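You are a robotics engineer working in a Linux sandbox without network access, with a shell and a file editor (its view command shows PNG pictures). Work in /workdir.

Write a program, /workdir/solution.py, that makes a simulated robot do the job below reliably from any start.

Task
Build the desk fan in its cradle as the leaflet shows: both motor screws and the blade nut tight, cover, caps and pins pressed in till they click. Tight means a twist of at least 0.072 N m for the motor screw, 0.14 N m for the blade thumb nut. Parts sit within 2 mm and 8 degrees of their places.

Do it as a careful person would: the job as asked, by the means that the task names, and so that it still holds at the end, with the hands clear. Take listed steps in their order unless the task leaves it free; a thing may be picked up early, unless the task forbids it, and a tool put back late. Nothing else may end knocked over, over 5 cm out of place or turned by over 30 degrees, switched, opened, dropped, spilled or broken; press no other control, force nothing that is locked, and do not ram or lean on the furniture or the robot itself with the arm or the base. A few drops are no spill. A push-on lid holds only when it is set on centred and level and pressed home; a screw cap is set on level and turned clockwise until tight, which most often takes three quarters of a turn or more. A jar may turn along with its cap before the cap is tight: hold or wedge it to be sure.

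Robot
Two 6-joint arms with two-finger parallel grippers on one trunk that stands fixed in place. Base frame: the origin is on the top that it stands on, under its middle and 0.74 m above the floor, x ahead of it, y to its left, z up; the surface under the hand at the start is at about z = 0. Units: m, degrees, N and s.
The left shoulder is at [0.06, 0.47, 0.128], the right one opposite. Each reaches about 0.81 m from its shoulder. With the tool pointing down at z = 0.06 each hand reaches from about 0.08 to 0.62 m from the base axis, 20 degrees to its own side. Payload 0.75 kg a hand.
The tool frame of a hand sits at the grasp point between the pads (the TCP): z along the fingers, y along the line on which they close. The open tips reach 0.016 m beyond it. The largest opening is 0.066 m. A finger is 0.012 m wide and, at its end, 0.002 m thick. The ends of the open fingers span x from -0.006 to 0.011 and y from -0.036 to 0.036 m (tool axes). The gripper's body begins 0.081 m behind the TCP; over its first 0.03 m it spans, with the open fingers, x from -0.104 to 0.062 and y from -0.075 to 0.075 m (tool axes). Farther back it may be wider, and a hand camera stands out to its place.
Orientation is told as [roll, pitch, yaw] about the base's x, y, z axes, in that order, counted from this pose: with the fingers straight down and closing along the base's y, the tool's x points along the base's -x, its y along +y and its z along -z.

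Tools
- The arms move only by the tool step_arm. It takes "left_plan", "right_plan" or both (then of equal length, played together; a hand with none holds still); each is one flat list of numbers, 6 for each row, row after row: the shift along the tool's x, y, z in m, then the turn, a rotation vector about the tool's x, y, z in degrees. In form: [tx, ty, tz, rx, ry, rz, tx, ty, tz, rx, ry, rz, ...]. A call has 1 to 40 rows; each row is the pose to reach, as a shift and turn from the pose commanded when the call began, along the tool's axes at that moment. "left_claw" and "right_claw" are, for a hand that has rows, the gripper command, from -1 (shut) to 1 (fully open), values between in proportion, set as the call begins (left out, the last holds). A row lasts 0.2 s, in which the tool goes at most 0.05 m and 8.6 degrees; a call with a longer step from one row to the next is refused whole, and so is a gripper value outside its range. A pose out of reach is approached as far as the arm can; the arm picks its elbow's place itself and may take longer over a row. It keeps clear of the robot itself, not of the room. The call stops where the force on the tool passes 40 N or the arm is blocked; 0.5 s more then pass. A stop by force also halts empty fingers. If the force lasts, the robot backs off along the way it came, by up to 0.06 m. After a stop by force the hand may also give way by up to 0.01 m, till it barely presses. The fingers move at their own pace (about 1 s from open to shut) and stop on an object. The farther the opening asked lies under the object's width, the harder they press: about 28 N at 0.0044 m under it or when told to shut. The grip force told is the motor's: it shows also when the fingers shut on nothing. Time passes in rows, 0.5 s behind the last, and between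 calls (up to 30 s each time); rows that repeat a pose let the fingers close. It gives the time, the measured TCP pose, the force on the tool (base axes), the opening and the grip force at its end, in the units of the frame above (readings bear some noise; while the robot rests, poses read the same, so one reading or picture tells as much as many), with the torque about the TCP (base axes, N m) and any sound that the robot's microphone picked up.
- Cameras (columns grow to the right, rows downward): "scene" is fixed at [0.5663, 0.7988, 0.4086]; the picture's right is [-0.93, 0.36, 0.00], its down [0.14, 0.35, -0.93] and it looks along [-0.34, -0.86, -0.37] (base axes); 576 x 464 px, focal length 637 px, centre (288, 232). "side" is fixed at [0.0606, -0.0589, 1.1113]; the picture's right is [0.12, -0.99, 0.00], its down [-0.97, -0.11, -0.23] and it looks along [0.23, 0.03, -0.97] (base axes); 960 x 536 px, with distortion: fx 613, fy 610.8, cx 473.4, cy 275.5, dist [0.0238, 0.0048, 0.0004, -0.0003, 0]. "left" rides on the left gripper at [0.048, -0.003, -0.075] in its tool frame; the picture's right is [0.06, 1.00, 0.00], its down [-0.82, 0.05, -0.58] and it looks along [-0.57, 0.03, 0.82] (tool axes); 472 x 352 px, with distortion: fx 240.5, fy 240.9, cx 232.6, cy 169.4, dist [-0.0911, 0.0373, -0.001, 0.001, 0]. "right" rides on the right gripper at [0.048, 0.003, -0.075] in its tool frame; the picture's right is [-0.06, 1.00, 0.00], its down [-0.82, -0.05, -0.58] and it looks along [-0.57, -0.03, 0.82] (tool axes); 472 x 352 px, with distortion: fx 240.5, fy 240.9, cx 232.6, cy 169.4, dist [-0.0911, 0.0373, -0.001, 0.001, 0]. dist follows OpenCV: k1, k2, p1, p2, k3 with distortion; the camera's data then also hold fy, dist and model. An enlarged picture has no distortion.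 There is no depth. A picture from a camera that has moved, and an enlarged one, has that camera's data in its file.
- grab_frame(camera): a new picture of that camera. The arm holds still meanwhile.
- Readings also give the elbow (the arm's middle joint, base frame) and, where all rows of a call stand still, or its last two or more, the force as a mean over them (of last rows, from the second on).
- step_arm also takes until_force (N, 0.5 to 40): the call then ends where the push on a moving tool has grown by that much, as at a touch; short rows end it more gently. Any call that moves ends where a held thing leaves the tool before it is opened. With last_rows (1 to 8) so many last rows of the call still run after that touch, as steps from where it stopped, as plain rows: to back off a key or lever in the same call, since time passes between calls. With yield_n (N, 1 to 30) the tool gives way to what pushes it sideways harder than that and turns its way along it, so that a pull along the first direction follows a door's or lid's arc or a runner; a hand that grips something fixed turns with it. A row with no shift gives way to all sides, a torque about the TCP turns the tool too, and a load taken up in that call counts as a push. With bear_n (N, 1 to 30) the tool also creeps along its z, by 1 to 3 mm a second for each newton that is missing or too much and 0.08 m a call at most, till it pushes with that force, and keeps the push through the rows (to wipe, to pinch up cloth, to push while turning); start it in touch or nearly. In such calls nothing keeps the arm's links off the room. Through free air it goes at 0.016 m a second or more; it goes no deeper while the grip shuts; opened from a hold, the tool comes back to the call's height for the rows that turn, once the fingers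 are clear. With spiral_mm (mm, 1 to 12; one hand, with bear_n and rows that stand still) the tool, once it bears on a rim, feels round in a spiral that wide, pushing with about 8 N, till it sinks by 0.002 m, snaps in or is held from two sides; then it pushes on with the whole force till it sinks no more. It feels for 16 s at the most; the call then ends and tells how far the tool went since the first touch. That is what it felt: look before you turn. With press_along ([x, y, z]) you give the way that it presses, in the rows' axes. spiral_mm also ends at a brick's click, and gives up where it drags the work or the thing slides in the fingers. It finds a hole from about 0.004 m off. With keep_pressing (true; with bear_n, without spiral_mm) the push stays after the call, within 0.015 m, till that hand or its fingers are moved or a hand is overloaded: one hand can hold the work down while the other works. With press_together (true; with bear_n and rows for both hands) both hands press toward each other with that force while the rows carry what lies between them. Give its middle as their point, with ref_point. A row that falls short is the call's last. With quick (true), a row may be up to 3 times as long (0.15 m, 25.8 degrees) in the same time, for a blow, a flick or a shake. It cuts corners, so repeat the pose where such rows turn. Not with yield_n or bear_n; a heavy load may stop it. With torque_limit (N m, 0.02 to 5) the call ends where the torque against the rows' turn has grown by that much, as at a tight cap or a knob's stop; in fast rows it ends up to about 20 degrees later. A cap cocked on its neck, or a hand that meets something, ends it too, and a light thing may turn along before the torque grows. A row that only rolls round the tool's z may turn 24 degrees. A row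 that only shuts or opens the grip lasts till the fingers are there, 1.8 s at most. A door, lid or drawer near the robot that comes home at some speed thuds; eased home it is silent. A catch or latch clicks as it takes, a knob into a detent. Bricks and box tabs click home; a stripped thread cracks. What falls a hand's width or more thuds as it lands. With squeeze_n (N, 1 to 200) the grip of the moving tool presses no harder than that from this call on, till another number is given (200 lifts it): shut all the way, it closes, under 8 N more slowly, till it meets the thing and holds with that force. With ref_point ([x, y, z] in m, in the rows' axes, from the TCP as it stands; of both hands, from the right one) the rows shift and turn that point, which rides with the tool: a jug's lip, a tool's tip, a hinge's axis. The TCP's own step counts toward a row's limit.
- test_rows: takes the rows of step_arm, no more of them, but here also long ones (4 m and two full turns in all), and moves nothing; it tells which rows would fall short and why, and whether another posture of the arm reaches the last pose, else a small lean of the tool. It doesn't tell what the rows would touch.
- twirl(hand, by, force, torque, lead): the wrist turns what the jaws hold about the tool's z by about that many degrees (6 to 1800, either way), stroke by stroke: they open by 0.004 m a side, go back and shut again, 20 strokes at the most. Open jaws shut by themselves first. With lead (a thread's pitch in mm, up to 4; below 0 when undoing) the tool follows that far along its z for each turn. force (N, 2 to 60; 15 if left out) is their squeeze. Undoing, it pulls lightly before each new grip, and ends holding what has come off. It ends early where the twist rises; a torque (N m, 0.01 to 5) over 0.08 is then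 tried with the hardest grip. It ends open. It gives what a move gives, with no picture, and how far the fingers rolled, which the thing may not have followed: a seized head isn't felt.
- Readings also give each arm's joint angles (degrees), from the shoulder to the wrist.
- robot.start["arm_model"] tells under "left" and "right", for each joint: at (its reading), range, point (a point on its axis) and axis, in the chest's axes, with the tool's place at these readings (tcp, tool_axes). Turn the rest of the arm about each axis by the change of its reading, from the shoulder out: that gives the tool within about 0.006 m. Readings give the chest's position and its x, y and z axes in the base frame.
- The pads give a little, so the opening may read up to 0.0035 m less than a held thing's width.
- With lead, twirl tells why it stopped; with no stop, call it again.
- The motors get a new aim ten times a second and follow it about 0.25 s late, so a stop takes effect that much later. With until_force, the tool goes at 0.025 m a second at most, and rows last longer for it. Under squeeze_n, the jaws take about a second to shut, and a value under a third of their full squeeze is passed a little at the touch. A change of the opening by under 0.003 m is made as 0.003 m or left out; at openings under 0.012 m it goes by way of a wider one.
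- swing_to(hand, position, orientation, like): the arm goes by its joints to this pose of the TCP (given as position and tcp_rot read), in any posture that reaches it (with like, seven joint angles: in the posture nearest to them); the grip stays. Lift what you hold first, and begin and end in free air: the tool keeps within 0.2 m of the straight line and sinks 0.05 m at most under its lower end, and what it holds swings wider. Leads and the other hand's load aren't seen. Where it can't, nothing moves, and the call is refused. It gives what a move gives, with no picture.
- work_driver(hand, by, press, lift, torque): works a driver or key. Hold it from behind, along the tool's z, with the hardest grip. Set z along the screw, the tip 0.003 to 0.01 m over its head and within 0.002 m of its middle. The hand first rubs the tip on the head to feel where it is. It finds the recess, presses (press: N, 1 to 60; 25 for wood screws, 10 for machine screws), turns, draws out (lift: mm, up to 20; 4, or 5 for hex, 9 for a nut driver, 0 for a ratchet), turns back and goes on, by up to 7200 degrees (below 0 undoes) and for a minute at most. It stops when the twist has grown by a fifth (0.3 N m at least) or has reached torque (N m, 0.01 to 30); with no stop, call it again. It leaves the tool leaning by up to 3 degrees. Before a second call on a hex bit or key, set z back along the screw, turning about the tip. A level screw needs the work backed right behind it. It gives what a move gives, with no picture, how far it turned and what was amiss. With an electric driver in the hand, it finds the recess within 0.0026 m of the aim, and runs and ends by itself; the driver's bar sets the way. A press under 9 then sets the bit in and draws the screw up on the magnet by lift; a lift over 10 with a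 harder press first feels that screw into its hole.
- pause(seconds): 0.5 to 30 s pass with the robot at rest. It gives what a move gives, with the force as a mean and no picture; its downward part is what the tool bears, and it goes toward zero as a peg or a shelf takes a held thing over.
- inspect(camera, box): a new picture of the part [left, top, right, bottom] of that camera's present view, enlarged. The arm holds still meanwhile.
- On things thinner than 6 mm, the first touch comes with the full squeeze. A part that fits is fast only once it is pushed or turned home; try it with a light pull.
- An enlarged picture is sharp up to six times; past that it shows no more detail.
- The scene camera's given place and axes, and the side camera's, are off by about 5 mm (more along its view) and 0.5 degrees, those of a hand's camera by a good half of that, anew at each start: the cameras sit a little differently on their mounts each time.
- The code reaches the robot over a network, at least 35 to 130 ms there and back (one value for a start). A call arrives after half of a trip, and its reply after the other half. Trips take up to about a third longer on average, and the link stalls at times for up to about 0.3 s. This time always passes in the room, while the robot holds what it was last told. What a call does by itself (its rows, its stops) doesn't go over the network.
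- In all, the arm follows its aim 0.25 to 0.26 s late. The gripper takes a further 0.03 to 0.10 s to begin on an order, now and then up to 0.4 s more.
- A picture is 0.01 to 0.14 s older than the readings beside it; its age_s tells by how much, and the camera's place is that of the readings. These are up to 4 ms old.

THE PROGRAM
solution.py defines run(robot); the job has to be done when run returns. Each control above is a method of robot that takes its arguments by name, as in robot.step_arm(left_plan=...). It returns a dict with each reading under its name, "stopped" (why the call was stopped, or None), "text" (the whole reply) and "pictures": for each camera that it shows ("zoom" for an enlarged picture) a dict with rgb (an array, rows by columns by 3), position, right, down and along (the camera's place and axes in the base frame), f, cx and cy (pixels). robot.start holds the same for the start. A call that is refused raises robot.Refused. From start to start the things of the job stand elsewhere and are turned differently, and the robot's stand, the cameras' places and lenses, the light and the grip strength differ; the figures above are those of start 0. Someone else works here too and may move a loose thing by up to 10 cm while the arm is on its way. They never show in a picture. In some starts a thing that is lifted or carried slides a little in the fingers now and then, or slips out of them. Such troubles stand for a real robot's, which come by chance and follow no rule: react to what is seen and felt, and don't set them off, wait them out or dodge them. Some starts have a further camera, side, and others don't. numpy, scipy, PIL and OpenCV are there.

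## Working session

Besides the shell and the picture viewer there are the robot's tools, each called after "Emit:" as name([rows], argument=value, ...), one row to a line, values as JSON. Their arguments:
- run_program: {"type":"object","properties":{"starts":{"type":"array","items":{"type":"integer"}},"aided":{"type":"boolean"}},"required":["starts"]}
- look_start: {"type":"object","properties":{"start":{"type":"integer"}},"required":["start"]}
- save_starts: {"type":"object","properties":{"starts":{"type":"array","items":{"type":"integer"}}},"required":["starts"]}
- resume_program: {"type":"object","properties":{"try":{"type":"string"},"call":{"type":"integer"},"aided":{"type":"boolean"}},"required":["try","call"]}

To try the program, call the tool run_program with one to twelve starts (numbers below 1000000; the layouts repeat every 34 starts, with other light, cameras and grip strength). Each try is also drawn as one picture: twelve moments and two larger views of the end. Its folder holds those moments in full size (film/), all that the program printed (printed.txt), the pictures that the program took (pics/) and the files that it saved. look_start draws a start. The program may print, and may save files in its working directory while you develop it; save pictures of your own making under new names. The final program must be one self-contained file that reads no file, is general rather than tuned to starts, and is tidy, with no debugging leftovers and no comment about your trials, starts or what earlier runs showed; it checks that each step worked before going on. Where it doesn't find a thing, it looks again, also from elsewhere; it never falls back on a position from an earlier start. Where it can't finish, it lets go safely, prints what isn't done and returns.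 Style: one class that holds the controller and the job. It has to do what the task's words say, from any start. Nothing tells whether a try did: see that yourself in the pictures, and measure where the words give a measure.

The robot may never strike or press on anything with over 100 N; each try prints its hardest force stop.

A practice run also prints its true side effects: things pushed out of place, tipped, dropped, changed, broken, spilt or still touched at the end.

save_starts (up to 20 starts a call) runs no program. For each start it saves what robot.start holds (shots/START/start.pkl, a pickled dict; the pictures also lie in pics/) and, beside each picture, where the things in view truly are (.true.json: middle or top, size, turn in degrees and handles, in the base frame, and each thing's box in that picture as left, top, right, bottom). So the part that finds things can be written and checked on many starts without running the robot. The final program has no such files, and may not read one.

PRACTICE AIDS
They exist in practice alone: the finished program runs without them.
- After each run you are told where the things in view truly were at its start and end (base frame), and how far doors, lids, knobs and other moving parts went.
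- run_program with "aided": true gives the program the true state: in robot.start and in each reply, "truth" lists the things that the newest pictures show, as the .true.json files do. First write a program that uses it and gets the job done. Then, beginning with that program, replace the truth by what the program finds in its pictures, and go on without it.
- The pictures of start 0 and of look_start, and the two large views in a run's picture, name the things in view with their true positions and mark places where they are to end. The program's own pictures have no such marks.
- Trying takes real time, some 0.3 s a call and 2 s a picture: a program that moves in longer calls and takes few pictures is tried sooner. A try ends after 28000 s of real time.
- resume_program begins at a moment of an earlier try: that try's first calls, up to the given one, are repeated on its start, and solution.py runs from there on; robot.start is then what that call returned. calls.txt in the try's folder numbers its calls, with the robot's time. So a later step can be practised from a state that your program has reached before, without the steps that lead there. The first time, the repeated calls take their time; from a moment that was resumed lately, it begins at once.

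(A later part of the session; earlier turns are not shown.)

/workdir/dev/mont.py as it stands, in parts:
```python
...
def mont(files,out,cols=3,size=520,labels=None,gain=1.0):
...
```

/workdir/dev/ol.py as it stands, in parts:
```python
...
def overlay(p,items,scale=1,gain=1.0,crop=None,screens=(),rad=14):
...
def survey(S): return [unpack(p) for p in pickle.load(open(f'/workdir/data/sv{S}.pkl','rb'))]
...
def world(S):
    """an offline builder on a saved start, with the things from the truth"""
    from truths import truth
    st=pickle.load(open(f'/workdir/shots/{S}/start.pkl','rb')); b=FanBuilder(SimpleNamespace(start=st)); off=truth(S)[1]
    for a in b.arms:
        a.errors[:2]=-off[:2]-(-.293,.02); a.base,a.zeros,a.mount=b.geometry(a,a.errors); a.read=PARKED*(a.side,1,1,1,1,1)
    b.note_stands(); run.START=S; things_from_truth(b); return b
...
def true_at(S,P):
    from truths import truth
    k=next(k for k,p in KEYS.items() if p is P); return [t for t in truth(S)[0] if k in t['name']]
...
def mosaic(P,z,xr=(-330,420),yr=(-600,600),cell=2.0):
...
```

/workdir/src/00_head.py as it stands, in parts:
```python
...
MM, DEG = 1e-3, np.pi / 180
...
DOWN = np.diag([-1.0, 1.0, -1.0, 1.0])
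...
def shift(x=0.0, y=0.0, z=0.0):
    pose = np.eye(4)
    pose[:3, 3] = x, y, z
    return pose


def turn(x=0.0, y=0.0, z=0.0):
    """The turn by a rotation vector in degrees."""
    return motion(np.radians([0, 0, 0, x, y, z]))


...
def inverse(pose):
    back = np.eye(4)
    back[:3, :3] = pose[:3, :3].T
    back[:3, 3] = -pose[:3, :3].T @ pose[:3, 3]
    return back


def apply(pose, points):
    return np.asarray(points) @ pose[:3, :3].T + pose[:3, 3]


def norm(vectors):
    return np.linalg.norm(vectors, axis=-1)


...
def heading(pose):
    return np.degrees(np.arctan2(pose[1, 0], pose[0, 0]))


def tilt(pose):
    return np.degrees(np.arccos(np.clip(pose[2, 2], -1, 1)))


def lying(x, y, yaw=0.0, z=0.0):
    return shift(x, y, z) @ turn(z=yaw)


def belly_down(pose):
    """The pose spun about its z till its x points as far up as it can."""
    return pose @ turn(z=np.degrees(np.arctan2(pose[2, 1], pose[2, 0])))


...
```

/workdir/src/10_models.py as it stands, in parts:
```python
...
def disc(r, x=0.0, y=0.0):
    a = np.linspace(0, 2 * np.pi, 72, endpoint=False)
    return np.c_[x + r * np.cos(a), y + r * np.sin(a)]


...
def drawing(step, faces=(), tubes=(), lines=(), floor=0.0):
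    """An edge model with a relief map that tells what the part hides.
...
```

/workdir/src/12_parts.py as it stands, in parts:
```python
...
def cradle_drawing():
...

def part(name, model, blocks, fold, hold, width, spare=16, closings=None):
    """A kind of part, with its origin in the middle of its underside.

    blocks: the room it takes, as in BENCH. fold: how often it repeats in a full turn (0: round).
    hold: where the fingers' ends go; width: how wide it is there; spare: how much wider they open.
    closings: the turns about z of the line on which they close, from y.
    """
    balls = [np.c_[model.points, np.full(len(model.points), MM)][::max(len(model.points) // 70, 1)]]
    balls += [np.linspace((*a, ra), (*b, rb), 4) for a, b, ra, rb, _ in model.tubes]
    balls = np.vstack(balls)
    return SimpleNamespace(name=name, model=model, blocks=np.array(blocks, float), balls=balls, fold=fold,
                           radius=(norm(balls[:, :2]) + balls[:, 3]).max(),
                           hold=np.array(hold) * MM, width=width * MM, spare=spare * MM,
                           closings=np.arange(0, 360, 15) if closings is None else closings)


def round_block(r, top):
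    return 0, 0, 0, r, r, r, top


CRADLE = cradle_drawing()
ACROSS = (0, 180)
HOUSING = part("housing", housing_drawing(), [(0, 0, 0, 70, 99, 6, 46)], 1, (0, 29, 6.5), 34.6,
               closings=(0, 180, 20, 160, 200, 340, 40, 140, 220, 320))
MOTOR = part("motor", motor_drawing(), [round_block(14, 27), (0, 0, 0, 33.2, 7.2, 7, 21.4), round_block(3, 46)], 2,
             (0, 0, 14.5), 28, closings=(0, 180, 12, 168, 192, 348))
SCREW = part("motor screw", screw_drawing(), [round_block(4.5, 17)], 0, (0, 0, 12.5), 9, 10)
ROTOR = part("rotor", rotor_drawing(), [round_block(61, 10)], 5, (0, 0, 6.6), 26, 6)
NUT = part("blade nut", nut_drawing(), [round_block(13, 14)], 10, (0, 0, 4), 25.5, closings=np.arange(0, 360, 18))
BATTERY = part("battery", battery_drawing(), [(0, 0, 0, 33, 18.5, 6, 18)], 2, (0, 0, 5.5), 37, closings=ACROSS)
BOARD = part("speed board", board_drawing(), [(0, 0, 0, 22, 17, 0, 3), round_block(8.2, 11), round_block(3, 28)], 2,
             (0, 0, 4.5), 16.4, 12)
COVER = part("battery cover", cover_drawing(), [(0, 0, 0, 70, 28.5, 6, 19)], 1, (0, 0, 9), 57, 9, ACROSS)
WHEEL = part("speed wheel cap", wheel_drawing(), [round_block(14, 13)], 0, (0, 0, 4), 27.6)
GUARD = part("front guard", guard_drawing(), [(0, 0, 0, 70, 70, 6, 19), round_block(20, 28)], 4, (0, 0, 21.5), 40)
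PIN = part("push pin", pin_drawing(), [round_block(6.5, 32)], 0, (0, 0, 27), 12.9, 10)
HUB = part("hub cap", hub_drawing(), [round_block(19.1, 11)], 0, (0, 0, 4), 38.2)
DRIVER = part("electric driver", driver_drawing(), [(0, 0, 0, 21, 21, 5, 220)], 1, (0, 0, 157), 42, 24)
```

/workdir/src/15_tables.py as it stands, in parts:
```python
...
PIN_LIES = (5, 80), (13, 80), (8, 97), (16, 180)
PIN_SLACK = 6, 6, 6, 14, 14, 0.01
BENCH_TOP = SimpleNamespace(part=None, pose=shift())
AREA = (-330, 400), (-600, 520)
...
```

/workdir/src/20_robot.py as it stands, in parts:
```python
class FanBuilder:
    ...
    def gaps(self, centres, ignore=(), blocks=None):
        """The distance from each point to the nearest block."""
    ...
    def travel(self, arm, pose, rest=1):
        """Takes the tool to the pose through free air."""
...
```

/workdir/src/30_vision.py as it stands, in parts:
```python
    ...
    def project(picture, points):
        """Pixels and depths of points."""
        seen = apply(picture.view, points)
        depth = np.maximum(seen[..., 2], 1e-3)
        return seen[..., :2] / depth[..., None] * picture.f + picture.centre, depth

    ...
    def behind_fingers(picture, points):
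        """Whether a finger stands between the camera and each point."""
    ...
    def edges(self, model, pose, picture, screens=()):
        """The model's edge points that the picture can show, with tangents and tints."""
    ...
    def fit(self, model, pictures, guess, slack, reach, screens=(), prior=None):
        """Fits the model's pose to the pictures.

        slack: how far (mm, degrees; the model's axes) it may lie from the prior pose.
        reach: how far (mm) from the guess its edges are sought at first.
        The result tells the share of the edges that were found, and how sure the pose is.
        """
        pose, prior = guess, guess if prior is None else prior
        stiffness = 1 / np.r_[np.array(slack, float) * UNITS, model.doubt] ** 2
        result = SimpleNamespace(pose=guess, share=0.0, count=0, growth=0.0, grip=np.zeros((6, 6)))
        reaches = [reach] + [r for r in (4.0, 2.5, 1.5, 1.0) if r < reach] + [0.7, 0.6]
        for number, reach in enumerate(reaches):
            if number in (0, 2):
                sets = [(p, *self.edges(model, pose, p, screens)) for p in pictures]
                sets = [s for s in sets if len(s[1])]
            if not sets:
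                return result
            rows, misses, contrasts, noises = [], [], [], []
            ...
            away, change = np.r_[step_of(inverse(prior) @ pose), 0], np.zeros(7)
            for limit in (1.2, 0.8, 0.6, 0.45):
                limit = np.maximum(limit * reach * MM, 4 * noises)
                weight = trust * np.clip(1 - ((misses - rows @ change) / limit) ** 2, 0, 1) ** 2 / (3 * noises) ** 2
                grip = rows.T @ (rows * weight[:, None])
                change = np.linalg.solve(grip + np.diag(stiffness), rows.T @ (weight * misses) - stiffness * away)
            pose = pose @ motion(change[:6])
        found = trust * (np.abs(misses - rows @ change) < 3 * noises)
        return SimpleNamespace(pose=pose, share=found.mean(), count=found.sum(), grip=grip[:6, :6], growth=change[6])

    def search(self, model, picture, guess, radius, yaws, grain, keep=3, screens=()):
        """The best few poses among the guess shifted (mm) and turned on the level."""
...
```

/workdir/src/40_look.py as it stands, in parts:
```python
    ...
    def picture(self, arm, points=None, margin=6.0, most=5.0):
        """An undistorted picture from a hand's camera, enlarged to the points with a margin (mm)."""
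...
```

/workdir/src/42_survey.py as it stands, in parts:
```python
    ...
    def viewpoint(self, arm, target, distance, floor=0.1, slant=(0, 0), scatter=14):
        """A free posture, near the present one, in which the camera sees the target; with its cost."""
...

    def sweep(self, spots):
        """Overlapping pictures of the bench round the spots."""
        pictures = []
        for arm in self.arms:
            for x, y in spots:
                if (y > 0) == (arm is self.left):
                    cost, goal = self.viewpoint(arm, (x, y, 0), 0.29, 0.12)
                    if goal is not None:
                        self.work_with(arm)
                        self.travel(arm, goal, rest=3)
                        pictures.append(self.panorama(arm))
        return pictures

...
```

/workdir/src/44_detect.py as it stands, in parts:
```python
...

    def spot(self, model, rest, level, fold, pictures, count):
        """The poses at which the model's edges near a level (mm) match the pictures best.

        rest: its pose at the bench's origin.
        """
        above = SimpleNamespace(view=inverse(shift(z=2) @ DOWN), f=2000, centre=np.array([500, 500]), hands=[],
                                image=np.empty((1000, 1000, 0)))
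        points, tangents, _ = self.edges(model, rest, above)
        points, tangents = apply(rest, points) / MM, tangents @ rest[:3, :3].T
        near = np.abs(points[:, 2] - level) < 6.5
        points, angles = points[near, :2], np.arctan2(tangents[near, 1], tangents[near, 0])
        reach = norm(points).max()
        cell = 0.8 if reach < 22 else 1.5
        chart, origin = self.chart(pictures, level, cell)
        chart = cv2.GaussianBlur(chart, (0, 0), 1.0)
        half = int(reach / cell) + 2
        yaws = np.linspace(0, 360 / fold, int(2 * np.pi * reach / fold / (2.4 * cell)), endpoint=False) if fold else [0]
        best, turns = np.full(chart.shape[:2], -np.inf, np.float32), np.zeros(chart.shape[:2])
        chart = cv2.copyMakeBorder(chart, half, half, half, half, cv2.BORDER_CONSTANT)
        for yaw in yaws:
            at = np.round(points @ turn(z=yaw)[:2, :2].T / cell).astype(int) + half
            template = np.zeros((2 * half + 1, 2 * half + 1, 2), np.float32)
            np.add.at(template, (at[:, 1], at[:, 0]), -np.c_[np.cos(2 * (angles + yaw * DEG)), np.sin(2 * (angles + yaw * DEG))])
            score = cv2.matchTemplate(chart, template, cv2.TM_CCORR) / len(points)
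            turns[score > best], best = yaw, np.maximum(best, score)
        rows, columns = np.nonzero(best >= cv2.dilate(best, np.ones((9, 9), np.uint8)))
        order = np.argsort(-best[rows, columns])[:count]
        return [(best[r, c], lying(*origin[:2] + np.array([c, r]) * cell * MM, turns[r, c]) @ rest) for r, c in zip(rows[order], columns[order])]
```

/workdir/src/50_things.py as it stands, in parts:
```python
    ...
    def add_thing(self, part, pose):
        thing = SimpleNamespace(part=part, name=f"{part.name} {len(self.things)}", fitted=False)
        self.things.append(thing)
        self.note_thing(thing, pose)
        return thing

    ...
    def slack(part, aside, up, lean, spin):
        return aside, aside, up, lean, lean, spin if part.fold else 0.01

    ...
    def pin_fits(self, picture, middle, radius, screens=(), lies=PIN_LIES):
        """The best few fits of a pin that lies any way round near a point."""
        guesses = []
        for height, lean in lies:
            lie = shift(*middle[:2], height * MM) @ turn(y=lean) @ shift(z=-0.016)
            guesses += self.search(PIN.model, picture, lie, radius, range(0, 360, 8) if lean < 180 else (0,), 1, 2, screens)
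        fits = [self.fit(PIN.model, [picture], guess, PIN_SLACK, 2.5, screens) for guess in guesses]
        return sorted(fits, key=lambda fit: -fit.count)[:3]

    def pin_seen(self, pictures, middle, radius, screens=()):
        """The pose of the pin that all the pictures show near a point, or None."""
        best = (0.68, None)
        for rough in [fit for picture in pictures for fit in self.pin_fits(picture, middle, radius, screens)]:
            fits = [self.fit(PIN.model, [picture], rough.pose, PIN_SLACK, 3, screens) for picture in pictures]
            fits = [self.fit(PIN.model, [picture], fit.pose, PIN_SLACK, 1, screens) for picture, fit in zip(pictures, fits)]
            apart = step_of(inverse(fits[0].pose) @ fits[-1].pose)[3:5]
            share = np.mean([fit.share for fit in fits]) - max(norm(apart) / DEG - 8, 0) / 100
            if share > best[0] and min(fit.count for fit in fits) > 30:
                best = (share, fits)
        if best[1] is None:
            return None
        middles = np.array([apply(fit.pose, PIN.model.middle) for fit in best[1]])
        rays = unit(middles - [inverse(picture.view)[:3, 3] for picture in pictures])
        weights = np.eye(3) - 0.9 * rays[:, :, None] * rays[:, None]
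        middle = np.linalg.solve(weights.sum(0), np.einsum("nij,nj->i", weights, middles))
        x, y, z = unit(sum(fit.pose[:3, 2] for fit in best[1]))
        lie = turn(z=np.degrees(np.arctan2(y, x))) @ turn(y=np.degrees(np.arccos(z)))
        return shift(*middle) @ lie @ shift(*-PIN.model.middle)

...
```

```bash
cd /workdir; python3 - <<'E'
s=open('src/12_parts.py').read()
s=s.replace('''def part(name, model, blocks, fold, hold, width, spare=16, closings=None):''','''def part(name, model, blocks, fold, level, hold, width, spare=16, closings=None):''')
s=s.replace('''    hold: where the fingers' ends go;''','''    level: the height of its plainest edges as it lies on the bench.
    hold: where the fingers' ends go;''')
s=s.replace("balls=balls, fold=fold,\n","balls=balls, fold=fold, level=level,\n")
s=s.replace('CRADLE = cradle_drawing()\n','''CRADLE = cradle_drawing()
LEAFLET = drawing(5, (), (), [(LIGHT, (85, 210, 152), (0, 210, 5), (0, -210, 5), (85, -210, 152))])
''')
for a,b in [('46)], 1, (0, 29, 6.5)','46)], 1, 43, (0, 29, 6.5)'),('round_block(3, 46)], 2,\n','round_block(3, 46)], 2, 23,\n'),
 ('17)], 0, (0, 0, 12.5)','17)], 0, 4, (0, 0, 12.5)'),('10)], 5, (0, 0, 6.6)','10)], 5, 6, (0, 0, 6.6)'),('14)], 10, (0, 0, 4)','14)], 10, 13, (0, 0, 4)'),
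 ('18)], 2, (0, 0, 5.5)','18)], 2, 13, (0, 0, 5.5)'),('round_block(3, 28)], 2,\n','round_block(3, 28)], 2, 3,\n'),('19)], 1, (0, 0, 9)','19)], 1, 19, (0, 0, 9)'),
 ('13)], 0, (0, 0, 4)','13)], 0, 11, (0, 0, 4)'),('28)], 4, (0, 0, 21.5)','28)], 4, 21, (0, 0, 21.5)'),('32)], 0, (0, 0, 27)','32)], 0, 5, (0, 0, 27)'),
 ('11)], 0, (0, 0, 4)','11)], 0, 10, (0, 0, 4)'),('220)], 1, (0, 0, 157)','220)], 1, 220, (0, 0, 157)')]:
    assert s.count(a)==1,a
    s=s.replace(a,b)
open('src/12_parts.py','w').write(s)

s=open('src/44_detect.py').read()
a=s.index('    def spot(')
s=s[:a]+'''    def spot(self, part, pictures, count):
        """The poses on the open bench at which the part's edges match the pictures best."""
        rest, fold = (lie(*PIN_LIES[0]), 1) if part is PIN else (shift(), part.fold)
        above = SimpleNamespace(view=inverse(shift(z=2) @ DOWN), f=2000, centre=np.array([500, 500]), hands=[],
                                image=np.empty((1000, 1000, 0)))
        points, tangents, _ = self.edges(part.model, rest, above)
        points, tangents = apply(rest, points) / MM, tangents @ rest[:3, :3].T
        near = np.abs(points[:, 2] - part.level) < 6.5
        points, angles = points[near, :2], np.arctan2(tangents[near, 1], tangents[near, 0])
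        reach = norm(points).max()
        cell = 0.8 if reach < 22 else 1.5
        chart, origin = self.chart(pictures, part.level, cell)
        half = int(reach / cell) + 2
        yaws = np.linspace(0, 360 / fold, int(2 * np.pi * reach / fold / (2.4 * cell)), endpoint=False) if fold else [0]
        best, turns = np.full(chart.shape[:2], -np.inf, np.float32), np.zeros(chart.shape[:2])
        chart = cv2.copyMakeBorder(cv2.GaussianBlur(chart, (0, 0), 1.0), half, half, half, half, cv2.BORDER_CONSTANT)
        for yaw in yaws:
            at = np.round(points @ turn(z=yaw)[:2, :2].T / cell).astype(int) + half
            twice = 2 * (angles + yaw * DEG)
            template = np.zeros((2 * half + 1, 2 * half + 1, 2), np.float32)
            np.add.at(template, (at[:, 1], at[:, 0]), -np.c_[np.cos(twice), np.sin(twice)])
            score = cv2.matchTemplate(chart, template, cv2.TM_CCORR) / len(points)
            turns[score > best], best = yaw, np.maximum(best, score)
        rows, columns = np.nonzero((best >= cv2.dilate(best, np.ones((15, 15), np.uint8))) & (best > 0.01))
        spots = origin + np.c_[columns, rows, 0 * rows] * cell * MM
        free = self.gaps(spots + (0, 0, 0.04), [thing.name for thing in self.things]) > 4 * MM
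        order = np.argsort(-best[rows, columns] * free)[:min(count, free.sum())]
        return [(best[rows[i], columns[i]], lying(*spots[i, :2], turns[rows[i], columns[i]]) @ rest) for i in order]
'''
open('src/44_detect.py','w').write(s)
s=open('src/00_head.py').read()
s=s.replace('''def belly_down(''','''def lie(height, lean):
    """The pose of a pin with its middle that high (mm) and its axis tilted that far."""
    return shift(z=height * MM) @ turn(y=lean) @ shift(z=-16 * MM)


def belly_down(''')
open('src/00_head.py','w').write(s)
s=open('src/50_things.py').read()
s=s.replace('''            lie = shift(*middle[:2], height * MM) @ turn(y=lean) @ shift(z=-0.016)
            guesses += self.search(PIN.model, picture, lie, radius,''','''            guesses += self.search(PIN.model, picture, shift(*middle[:2]) @ lie(height, lean), radius,''')
s=s.replace('''        lie = turn(z=np.degrees(np.arctan2(y, x))) @ turn(y=np.degrees(np.arccos(z)))
        return shift(*middle) @ lie @ shift(*-PIN.model.middle)''','''        return lying(*middle[:2], np.degrees(np.arctan2(y, x))) @ lie(middle[2] / MM, np.degrees(np.arccos(z)))''')
open('src/50_things.py','w').write(s)
s=open('src/42_survey.py').read()
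s=s.replace('''    def sweep(''','''    def glance_at_leaflet(self, arm):
        _, goal = self.viewpoint(arm, (0.19, 0, 0.03), 0.36, 0.15, (24, 10 * arm.side), 5)
        if goal is not None:
            self.travel(arm, goal, rest=3)
        return self.picture(arm)

    def note_leaflet(self, pictures):
        """Narrows the room kept for the leaflet to where it stands."""
        guesses = [guess for picture in pictures for guess in self.search(LEAFLET, picture, shift(0.195), 60, range(-12, 13), 4, 2)]
        fits = [self.fit(LEAFLET, pictures, guess, (30, 30, 1, 0.3, 0.3, 5), 8) for guess in guesses]
        best = max(fits, key=lambda fit: fit.count, default=None)
        if best and best.share > 0.7 and best.count > 60:
            self.blocks["leaflet"] = np.array([(*apply(best.pose, (0.1 + 0.006 * i, 0, 0))[:2] / MM, heading(best.pose),
                                                102 - 6 * i, 213, 0, 26 + 20.8 * i) for i in range(13)])

    def sweep(''')
open('src/42_survey.py','w').write(s)
E
cat >> dev/ol.py <<'E'
def surveyed(S):
    b=world(S); b.things=b.things[:1]; b.blocks={k:v for k,v in b.blocks.items() if not k[-1].isdigit() or 'driver' in k}; P=survey(S)
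    Q=[p for p in P if inverse(p.view)[0,3]>0.02 and abs(inverse(p.view)[1,3])<.33]; b.note_leaflet(Q); return b,P
E
dev/py <<'E'
ims=[]
for S in (6,21,10):
    b,P=surveyed(S); t0=time.time(); c=b.spot(PIN,P,400)
    M=np.array([apply(X,PIN.model.middle) for s,X in c]); out=[]
    for t in true_at(S,PIN):
        d=norm(M[:,:2]-t['w'][:2]); i=next((i for i,x in enumerate(d) if x<.009),None); out.append((i,round(float(c[i][0]),2) if i is not None else None))
    print(S,f'{time.time()-t0:.1f}',out,[round(float(c[i][0]),2) for i in (0,10,50,100,200)],b.blocks['leaflet'][0])
    im,px=mosaic(P,5,cell=1.5)
    for i,m in enumerate(M[:80]): cv2.circle(im,px(*m[:2]/MM),7,(0,0,255),1)
    ims.append(im)
mont(ims,'/workdir/v/a.png',2,800)
E
```

```text
6 6.0 [(170, 0.19), (0, 0.35), (372, 0.13), (244, 0.16)] [0.35, 0.26, 0.23, 0.2, 0.18] [303.57  20.27   1.48 102.   213.     0.    26.  ]
21 5.8 [(46, 0.23), (125, 0.19), (0, 0.36), (None, None)] [0.36, 0.26, 0.23, 0.2, 0.17] [283.62 -46.74   3.44 102.   213.     0.    26.  ]
10 5.5 [(17, 0.25), (4, 0.28), (196, 0.17), (105, 0.2)] [0.32, 0.27, 0.23, 0.2, 0.17] [283.11  18.69   1.49 102.   213.     0.    26.  ]
```

View /workdir/v/a.png

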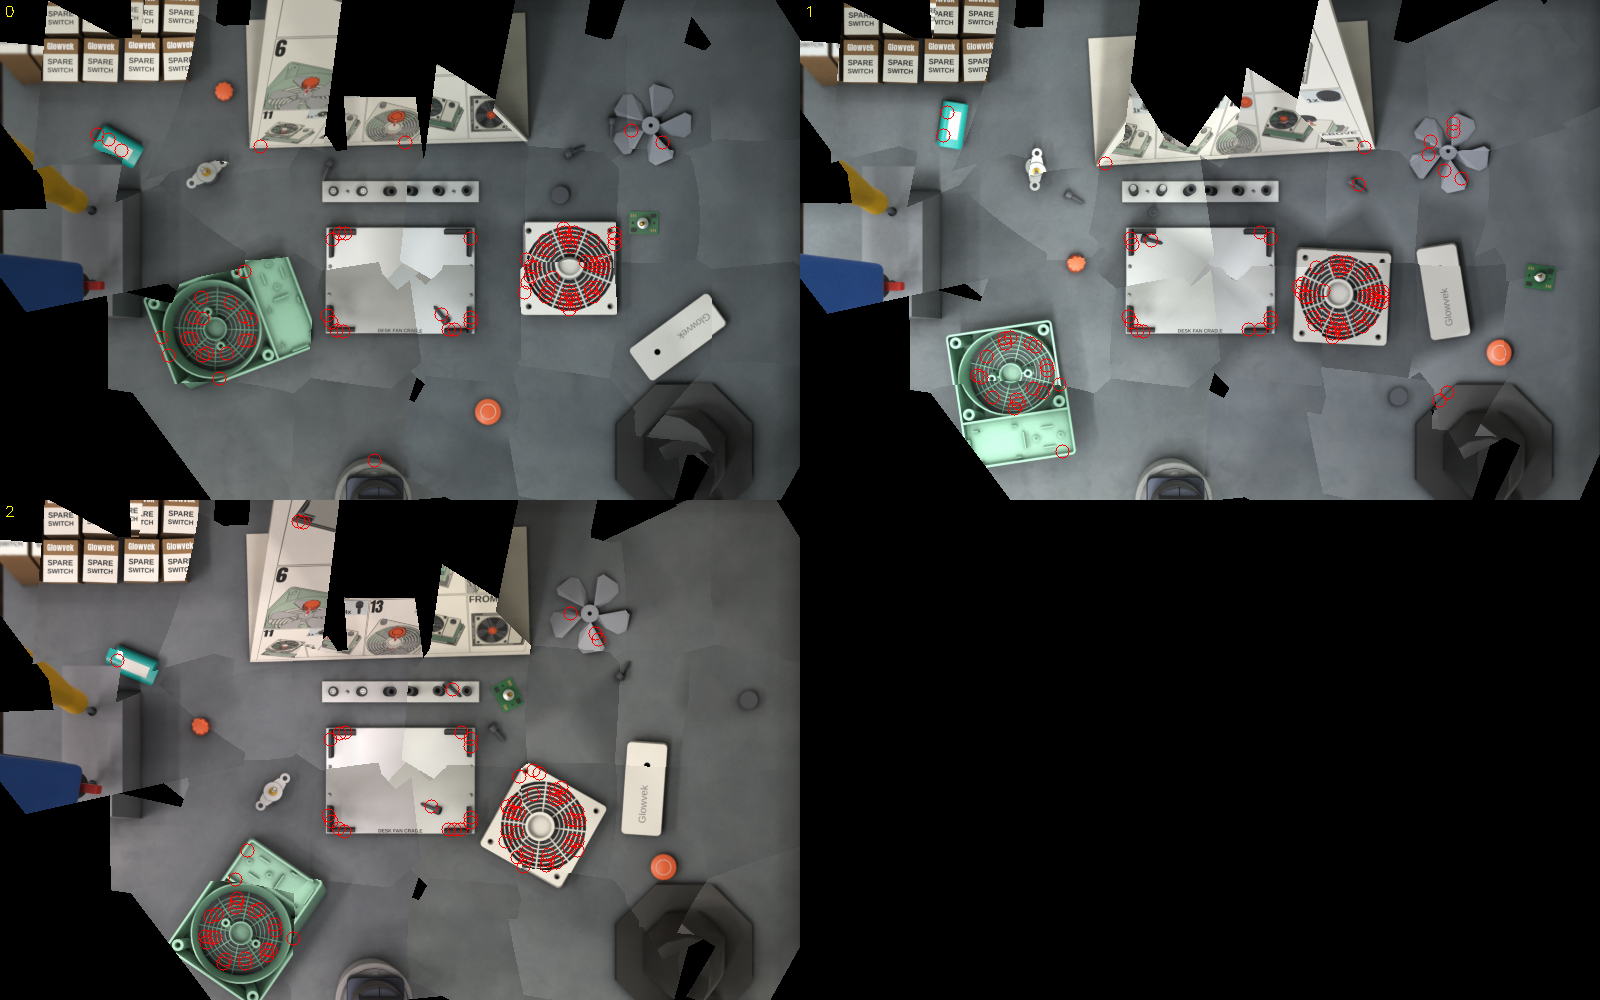

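```bash
cd /workdir; python3 - <<'E'
s=open('src/44_detect.py').read()
s=s.replace('''    def spot(self, part, pictures, count):
        """The poses on the open bench at which the part's edges match the pictures best."""
        rest, fold = (lie(*PIN_LIES[0]), 1) if part is PIN else (shift(), part.fold)
''','''    def spot(self, part, rest, pictures, count):
        """The poses on the open bench at which the part's edges match the pictures best.

        rest: its pose at the bench's origin.
        """
        fold = 1 if 30 < tilt(rest) < 150 else part.fold
''')
s=s.replace("return [(best[rows[i], columns[i]], lying(*spots[i, :2], turns[rows[i], columns[i]]) @ rest) for i in order]","return [lying(*spots[i, :2], turns[rows[i], columns[i]]) @ rest for i in order]")
s+='''
    def views_of(self, point, pictures):
        """The pictures that show the point, those with most room round it first."""
        rooms = []
        for picture in pictures:
            pixel, depth = self.project(picture, point)
            room = np.r_[pixel, picture.image.shape[1::-1] - pixel].min() * depth / picture.f
            if room > 8 * MM and not self.behind_fingers(picture, point + np.array([(0, 0, 0)])).any():
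                rooms.append((room, picture))
        return [picture for _, picture in sorted(rooms, key=lambda item: -item[0])]

    def detect(self, part, pictures):
        """The pose of the part on the bench that the pictures bear out best, or None."""
        best = (0.55, None)
        for pose in self.spot(part, shift(), pictures, 30):
            middle = apply(pose, part.model.middle)
            views = self.views_of(middle, pictures)[:3]
            if not views or self.gaps(pose[:3, 3] + (0, 0, 9 * MM), [t.name for t in self.things if t.part is PIN]) < 4 * MM:
                continue
            for guess in [pose, pose @ turn(z=180)][:1 + (part.fold == 1)]:
                fits = []
                for picture in views:
                    fits.append(self.fit(part.model, [picture], guess, self.slack(part, 8, 1, 0.3, 8), 4))
                    if fits[0].share < 0.4:
                        break
                share = sum(fit.count for fit in fits) / (sum(fit.shown for fit in fits) + 12)
                log(part.name, middle[:2] / MM, round(share, 2)) if share > 0.45 else 0
                if share > best[0]:
                    best = (share, max(fits, key=lambda fit: fit.count).pose)
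        return best[1]

    def suspects(self, pictures):
        """The places where a pin may lie, the likeliest first."""
        axis = np.linspace((0, 0, 5 * MM), (0, 0, 29 * MM), 12)
        bench = np.median([np.median(picture.image[::9, ::9]) for picture in pictures])
        found = []
        for height, lean in PIN_LIES[::3]:
            plain = []
            for pose in self.spot(PIN, lie(height, lean), pictures, 500):
                for picture in self.views_of(apply(pose, PIN.model.middle), pictures)[:1]:
                    columns, rows = np.round(self.project(picture, apply(pose, axis))[0]).astype(int).T
                    inside = picture.image[np.clip(rows, 0, len(picture.image) - 1), np.clip(columns, 0, picture.image.shape[1] - 1)]
                    if np.sort(inside.max(1))[-3] < 1.5 * bench and np.median(np.ptp(inside, axis=1)) < 0.3 * bench:
                        plain.append((pose, picture))
            for pose, picture in plain[:60 if lean < 180 else 20]:
                middle = apply(pose, PIN.model.middle)
                lies = [(height + 8 * (self.gaps(middle * (1, 1, 0)) < 0), lean)]
                fits = self.pin_fits(picture, middle, 5, (), lies)
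                if fits and fits[0].count > 30:
                    found.append((fits[0].share, apply(fits[0].pose, PIN.model.middle)))
        return sorted(found, key=lambda item: -item[0])
'''
open('src/44_detect.py','w').write(s)
s=open('src/30_vision.py').read()
s=s.replace("share=0.0, count=0, growth=0.0,","share=0.0, count=0, shown=0,")
s=s.replace("count=found.sum(), grip=grip[:6, :6], growth=change[6])","count=found.sum(), shown=len(found), grip=grip[:6, :6])")
open('src/30_vision.py','w').write(s)
E
dev/py <<'E' 2>&1 | cut -c1-250
for S in (6,21,10):
    b,P=surveyed(S); t0=time.time(); out=[]
    for part in (HOUSING,GUARD,COVER,ROTOR,MOTOR,BATTERY,BOARD,HUB,NUT,WHEEL):
        X=b.detect(part,P); t=true_at(S,part)[0]
        if X is None: out.append(part.name+' None'); continue
        b.add_thing(part,X); out.append(f"{norm(X[:2,3]-t['w'][:2])/MM:.0f}/{(heading(X)-t['yaw']+180)%360-180:.0f}")
    print(S,f'{time.time()-t0:.0f}s',*out); t0=time.time()
    c=b.suspects(P); tp=np.array([t['w'] for t in true_at(S,PIN)])
    print(f'{time.time()-t0:.0f}s',*[f"{s:.2f}{'*'+str(norm(tp[:,:2]-m[:2]).argmin()) if norm(tp[:,:2]-m[:2]).min()<.009 else str(np.round(m[:2]/MM))}" for s,m in c[:14]])
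E
```

```text
[0 0s 7r] housing [-61.5 249. ] 0.96
[0 0s 7r] housing [-61.5 249. ] 0.47
[0 0s 7r] housing [-99. 267.] 0.84
[0 0s 7r] housing [-82.5 304.5] 0.85
[0 0s 7r] housing [-45.  286.5] 0.82
[0 0s 9r] front guard [  18.  -253.5] 0.9
[0 0s 14r] battery cover [ -84.  -418.5] 0.9
[0 0s 14r] battery cover [ -84.  -418.5] 0.85
[0 0s 15r] rotor [ 234.  -376.5] 0.98
[0 0s 17r] motor [159.  286.5] 0.86
[0 0s 19r] battery [207.  427.5] 0.82
[0 0s 20r] speed board [  87.  -364.5] 0.93
[0 0s 21r] hub cap [-198.  -130.4] 0.93
[0 0s 21r] blade nut [282.  264.8] 0.54
[0 0s 22r] speed wheel cap [ 127.6 -240. ] 0.72
6 21s 1/-0 0/0 0/0 1/-110 1/180 3/180 1/-180 1/-153 blade nut None 1/173
15s 0.96*1 0.81[78. 92.] 0.79[-99. 269.] 0.77[  8. 245.] 0.76[ -47. -105.] 0.75[-72.  94.] 0.75[ 48. 105.] 0.74[-72. -84.] 0.70[-63. 100.] 0.69[ 132. -101.] 0.69[ 62. 101.] 0.68[  18. -204.] 0.68[ -56. -106.] 0.68[ -30. -258.]
[0 0s 43r] housing [-168.  279.] 0.91
[0 0s 43r] housing [-135.   253.5] 0.69
[0 0s 43r] housing [-111.  288.] 0.73
[0 0s 43r] housing [-144.  312.] 0.78
[0 0s 46r] front guard [ -22.5 -210. ] 0.94
[0 0s 51r] battery cover [ -15. -366.] 0.91
[0 0s 51r] battery cover [ -15. -366.] 0.87
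[0 0s 52r] rotor [ 193.5 -372. ] 0.98
[0 0s 54r] motor [166.5 246. ] 0.93
[0 0s 55r] battery [234. 372.] 0.97
[0 0s 57r] speed board [   4.5 -508.5] 0.92
[0 0s 57r] hub cap [-107.6 -448. ] 0.75
[0 0s 58r] blade nut [ 25.2 187.2] 0.66
[0 0s 59r] speed wheel cap [-174.8 -296. ] 0.79
21 22s 0/-0 0/-180 1/-0 1/-109 1/180 1/-180 0/0 1/158 0/-180 1/87
16s 0.97*3 0.95*2 0.87[ 63. 101.] 0.81[-77.  94.] 0.79[-72. -93.] 0.78[ 132. -100.] 0.78[-77.  84.] 0.74[ 44. 105.] 0.74[137. 245.] 0.74[129. 199.] 0.73[  62. -104.] 0.72[64. 85.] 0.71[ 54. 102.] 0.70[-63. 101.]
[0 0s 81r] housing [-205.5  223.5] 0.89
[0 0s 81r] housing [-246.  216.] 0.67
[0 0s 81r] housing [-252.   256.5] 0.88
[0 0s 81r] housing [-213.  264.] 0.8
[0 0s 84r] front guard [ -67.5 -213. ] 0.95
[0 0s 88r] battery cover [ -10.5 -367.5] 0.98
[0 0s 88r] battery cover [ -10.5 -367.5] 0.93
[0 0s 90r] rotor [ 250.5 -283.5] 0.98
[0 0s 91r] motor [-19.5 193.5] 0.89
[0 0s 93r] battery [178.5 402. ] 0.9
[0 0s 94r] speed board [ 127.5 -160.5] 0.93
[0 0s 95r] hub cap [-129.2 -394.4] 0.82
[0 0s 96r] blade nut [ 80.4 299.2] 0.76
[0 0s 96r] speed wheel cap [ 120.4 -521.6] 0.65
10 21s 1/0 0/-90 0/0 1/34 0/0 2/-0 0/-0 0/-81 1/-108 1/23
15s 0.98*0 0.93[-214.  262.] 0.89*1 0.80[-245.  217.] 0.80[-72. -93.] 0.79[-41. 211.] 0.75[ 131. -101.] 0.75[ -64. -104.] 0.74[  63. -106.] 0.74[133. -59.] 0.71[393. 152.] 0.70[72. 92.] 0.68[73. 83.] 0.68[-72. -86.]
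```

```bash
cd /workdir; sed -i '/log(part.name, middle/d' src/44_detect.py; dev/py <<'E' 2>&1 | cut -c1-250
ims=[];L=[]
for S in (6,21,10):
    b,P=surveyed(S)
    for t in true_at(S,PIN):
        for p in b.views_of(t['w'],P)[:2]:
            f=b.pin_fits(p,t['w'],5,(),[(t['w'][2]/MM,t['tilt'])])[0]
            u=b.project(p,t['w'])[0].astype(int); q=SimpleNamespace(**vars(p)); q.image=np.pad(p.image,((60,60),(60,60),(0,0)),'edge')[u[1]:u[1]+120,u[0]:u[0]+120]; q.centre=p.centre-u+60
            ims.append(np.hstack([cv2.resize(rgb(q,1.6),None,fx=2,fy=2),overlay(q,[(PIN.model,f.pose)],2,1.6)])); L.append(f'{S} {f.share:.2f} {f.count:.0f}')
mont(ims,'/workdir/v/a.png',4,400,L)
E
```

```text
(no output)
```

View /workdir/v/a.png

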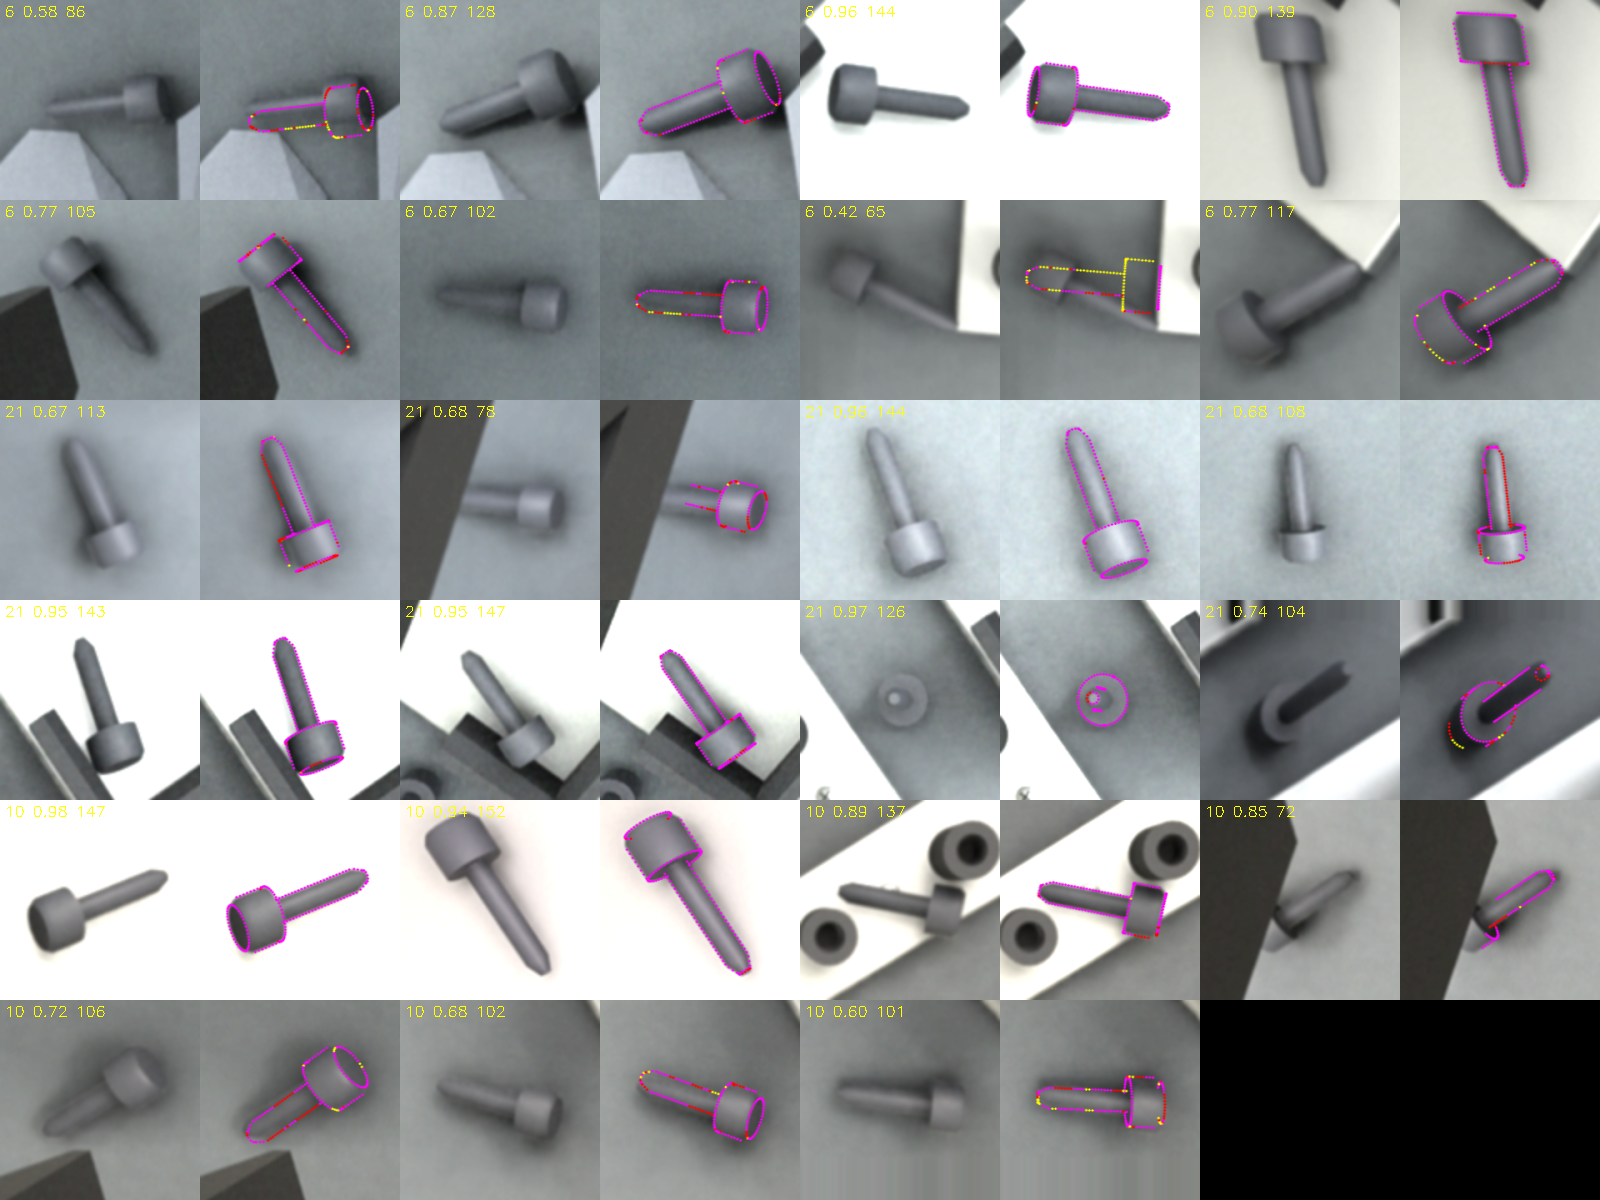

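```bash
cd /workdir; python3 - <<'E'
s=open('src/44_detect.py').read()
s=s.replace("free = self.gaps(spots + (0, 0, 0.04), [thing.name for thing in self.things]) > 4 * MM","free = self.gaps(spots * (1, 1, 0) + (0, 0, 12.5 * MM)) > 0")
a=s.index('    def views_of(')
s=s[:a]+'''    def views_of(self, point, pictures, least=8 * MM):
        """The pictures that show the point with that much room round it, the best first."""
        rooms = []
        for picture in pictures:
            pixel, depth = self.project(picture, point)
            room = np.r_[pixel, picture.image.shape[1::-1] - pixel].min() * depth / picture.f
            if room > least and depth > 0.05:
                rooms.append((room - 0.1 * self.behind_fingers(picture, point + RING).mean(), picture))
        return [picture for _, picture in sorted(rooms, key=lambda item: -item[0])]

    def detect(self, part, pictures):
        """The pose of the part on the bench that the pictures bear out best, or None."""
        best = (0.42, None)
        for rank, pose in enumerate(self.spot(part, shift(), pictures, 30)):
            views = self.views_of(apply(pose, part.model.middle), pictures, 0.02 - part.radius)[:4]
            for guess in [pose, pose @ turn(z=180)][:1 + (part.fold == 1)] if views else ():
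                fits = []
                for picture in views:
                    fits.append(self.fit(part.model, [picture], guess, self.slack(part, 8, 1, 0.3, 8), 4))
                    if fits[0].share < 0.3:
                        break
                merit = sum(fit.count for fit in fits) / (sum(fit.shown for fit in fits) + 12) - 0.08 * (rank > 0)
                if merit > best[0]:
                    best = (merit, max(fits, key=lambda fit: fit.count).pose)
        log(part.name, round(best[0], 2))
        return best[1]

    def suspects(self, pictures):
        """The places where a pin may lie, the likeliest first."""
        found = []
        for (height, lean), count in zip(PIN_LIES[::3], (70, 25)):
            for pose in self.spot(PIN, lie(height, lean), pictures, count):
                middle, axis = apply(pose, PIN.model.middle), apply(pose, np.linspace((0, 0, 0.004), (0, 0, 0.028), 5))
                support = 8 * (self.gaps(middle * (1, 1, 0)) < 0)
                for picture in self.views_of(middle, pictures)[:2]:
                    rays = inverse(picture.view)[:3, 3] - axis
                    rises = np.arange(0.0125, 0.2, 0.006)[:, None, None] - axis[:, 2:]
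                    if (self.gaps(axis + rays / rays[:, 2:] * rises).min(0) < MM).mean() < 0.5:
                        fits = self.pin_fits(picture, middle, 6, (), [(height + support, lean)])
                        if fits and fits[0].count > 50:
                            found.append((fits[0].share, apply(fits[0].pose, PIN.model.middle)))
        return sorted(found, key=lambda item: -item[0])
'''
open('src/44_detect.py','w').write(s)
s=open('src/15_tables.py').read()
s=s.replace('BENCH_TOP =','RING = np.c_[disc(0.015)[::9], np.zeros(8)]\nBENCH_TOP =')
open('src/15_tables.py','w').write(s)
E
cat > /tmp/t3.py <<'E'
for S in SS:
    b,P=surveyed(S); t0=time.time(); out=[]
    for part in (HOUSING,GUARD,COVER,ROTOR,MOTOR,BATTERY,BOARD,HUB,NUT,WHEEL):
        X=b.detect(part,P); t=true_at(S,part)[0]
        if X is None: out.append(part.name+' None'); continue
        b.add_thing(part,X); out.append(f"{norm(X[:2,3]-t['w'][:2])/MM:.0f}/{(heading(X)-t['yaw']+180)%360-180:.0f}")
    print(S,f'{time.time()-t0:.0f}s',*out); t0=time.time()
    c=b.suspects(P); tp=np.array([t['w'] for t in true_at(S,PIN)]); d=[]
    for s,m in c:
        if all(norm(m[:2]-n[:2])>.012 for _,n in d): d.append((s,m))
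    print(f'{time.time()-t0:.0f}s',*[f"{s:.2f}{'*'+str(norm(tp[:,:2]-m[:2]).argmin()) if norm(tp[:,:2]-m[:2]).min()<.009 else str(np.round(m[:2]/MM))}" for s,m in d[:12]])
E
(echo "SS=(6,21,10)"; cat /tmp/t3.py) | dev/py 2>&1 | sed 's/^\[0 0s [0-9]*r\] //' | tr '\n' ';' | sed 's/;\([0-9]\)/\n\1/g' | cut -c1-400
```

```text
housing 0.96;front guard 0.91;battery cover 0.91;rotor 0.98;motor 0.88;battery 0.74;speed board 0.93;hub cap 0.92;blade nut 0.61;speed wheel cap 0.72
6 24s 1/-0 0/0 0/0 1/-110 1/180 3/180 1/-180 1/-153 2/108 1/173
20s 0.96*1 0.91*0 0.77*3 0.73[  87. -355.] 0.71[ 251. -363.] 0.70[  98. -381.] 0.68[ 132. -113.] 0.67[ 188. -251.] 0.67[ 207. -376.] 0.65[ 228. -345.] 0.62[  72. -361.] 0.60[ 240. -350.];housing 0.91;front guard 0.94;battery cover 0.94;rotor 0.98;motor 0.93;battery 0.97;speed board 0.92;hub cap 0.75;blade nut 0.66;speed wheel cap 0.8
21 23s 0/-0 0/-180 1/-0 1/-109 1/180 1/-180 0/0 1/158 0/-180 1/87
21s 0.97*3 0.96*1 0.96*2 0.94[ 132. -115.] 0.84*0 0.78[-52. 105.] 0.72[64. 85.] 0.69[-77. -58.] 0.69[140. 100.] 0.67[132. 111.] 0.65[143. -36.] 0.63[-94. 216.];housing 0.88;front guard 0.91;battery cover 0.97;rotor 0.98;motor 0.89;battery 0.91;speed board 0.94;hub cap 0.82;blade nut 0.76;speed wheel cap 0.65
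10 23s 1/0 0/-90 0/0 1/34 0/0 2/-0 0/-0 0/-81 1/-108 1/23
21s 0.98*0 0.89*1 0.85*2 0.76[ 135. -140.] 0.75[ 143. -158.] 0.72[ 108. -155.] 0.69[ 131. -114.] 0.67*3 0.63[ 241. -302.] 0.60[ 129. -179.] 0.60[ 251. -263.] 0.58[ -71. -118.];
```

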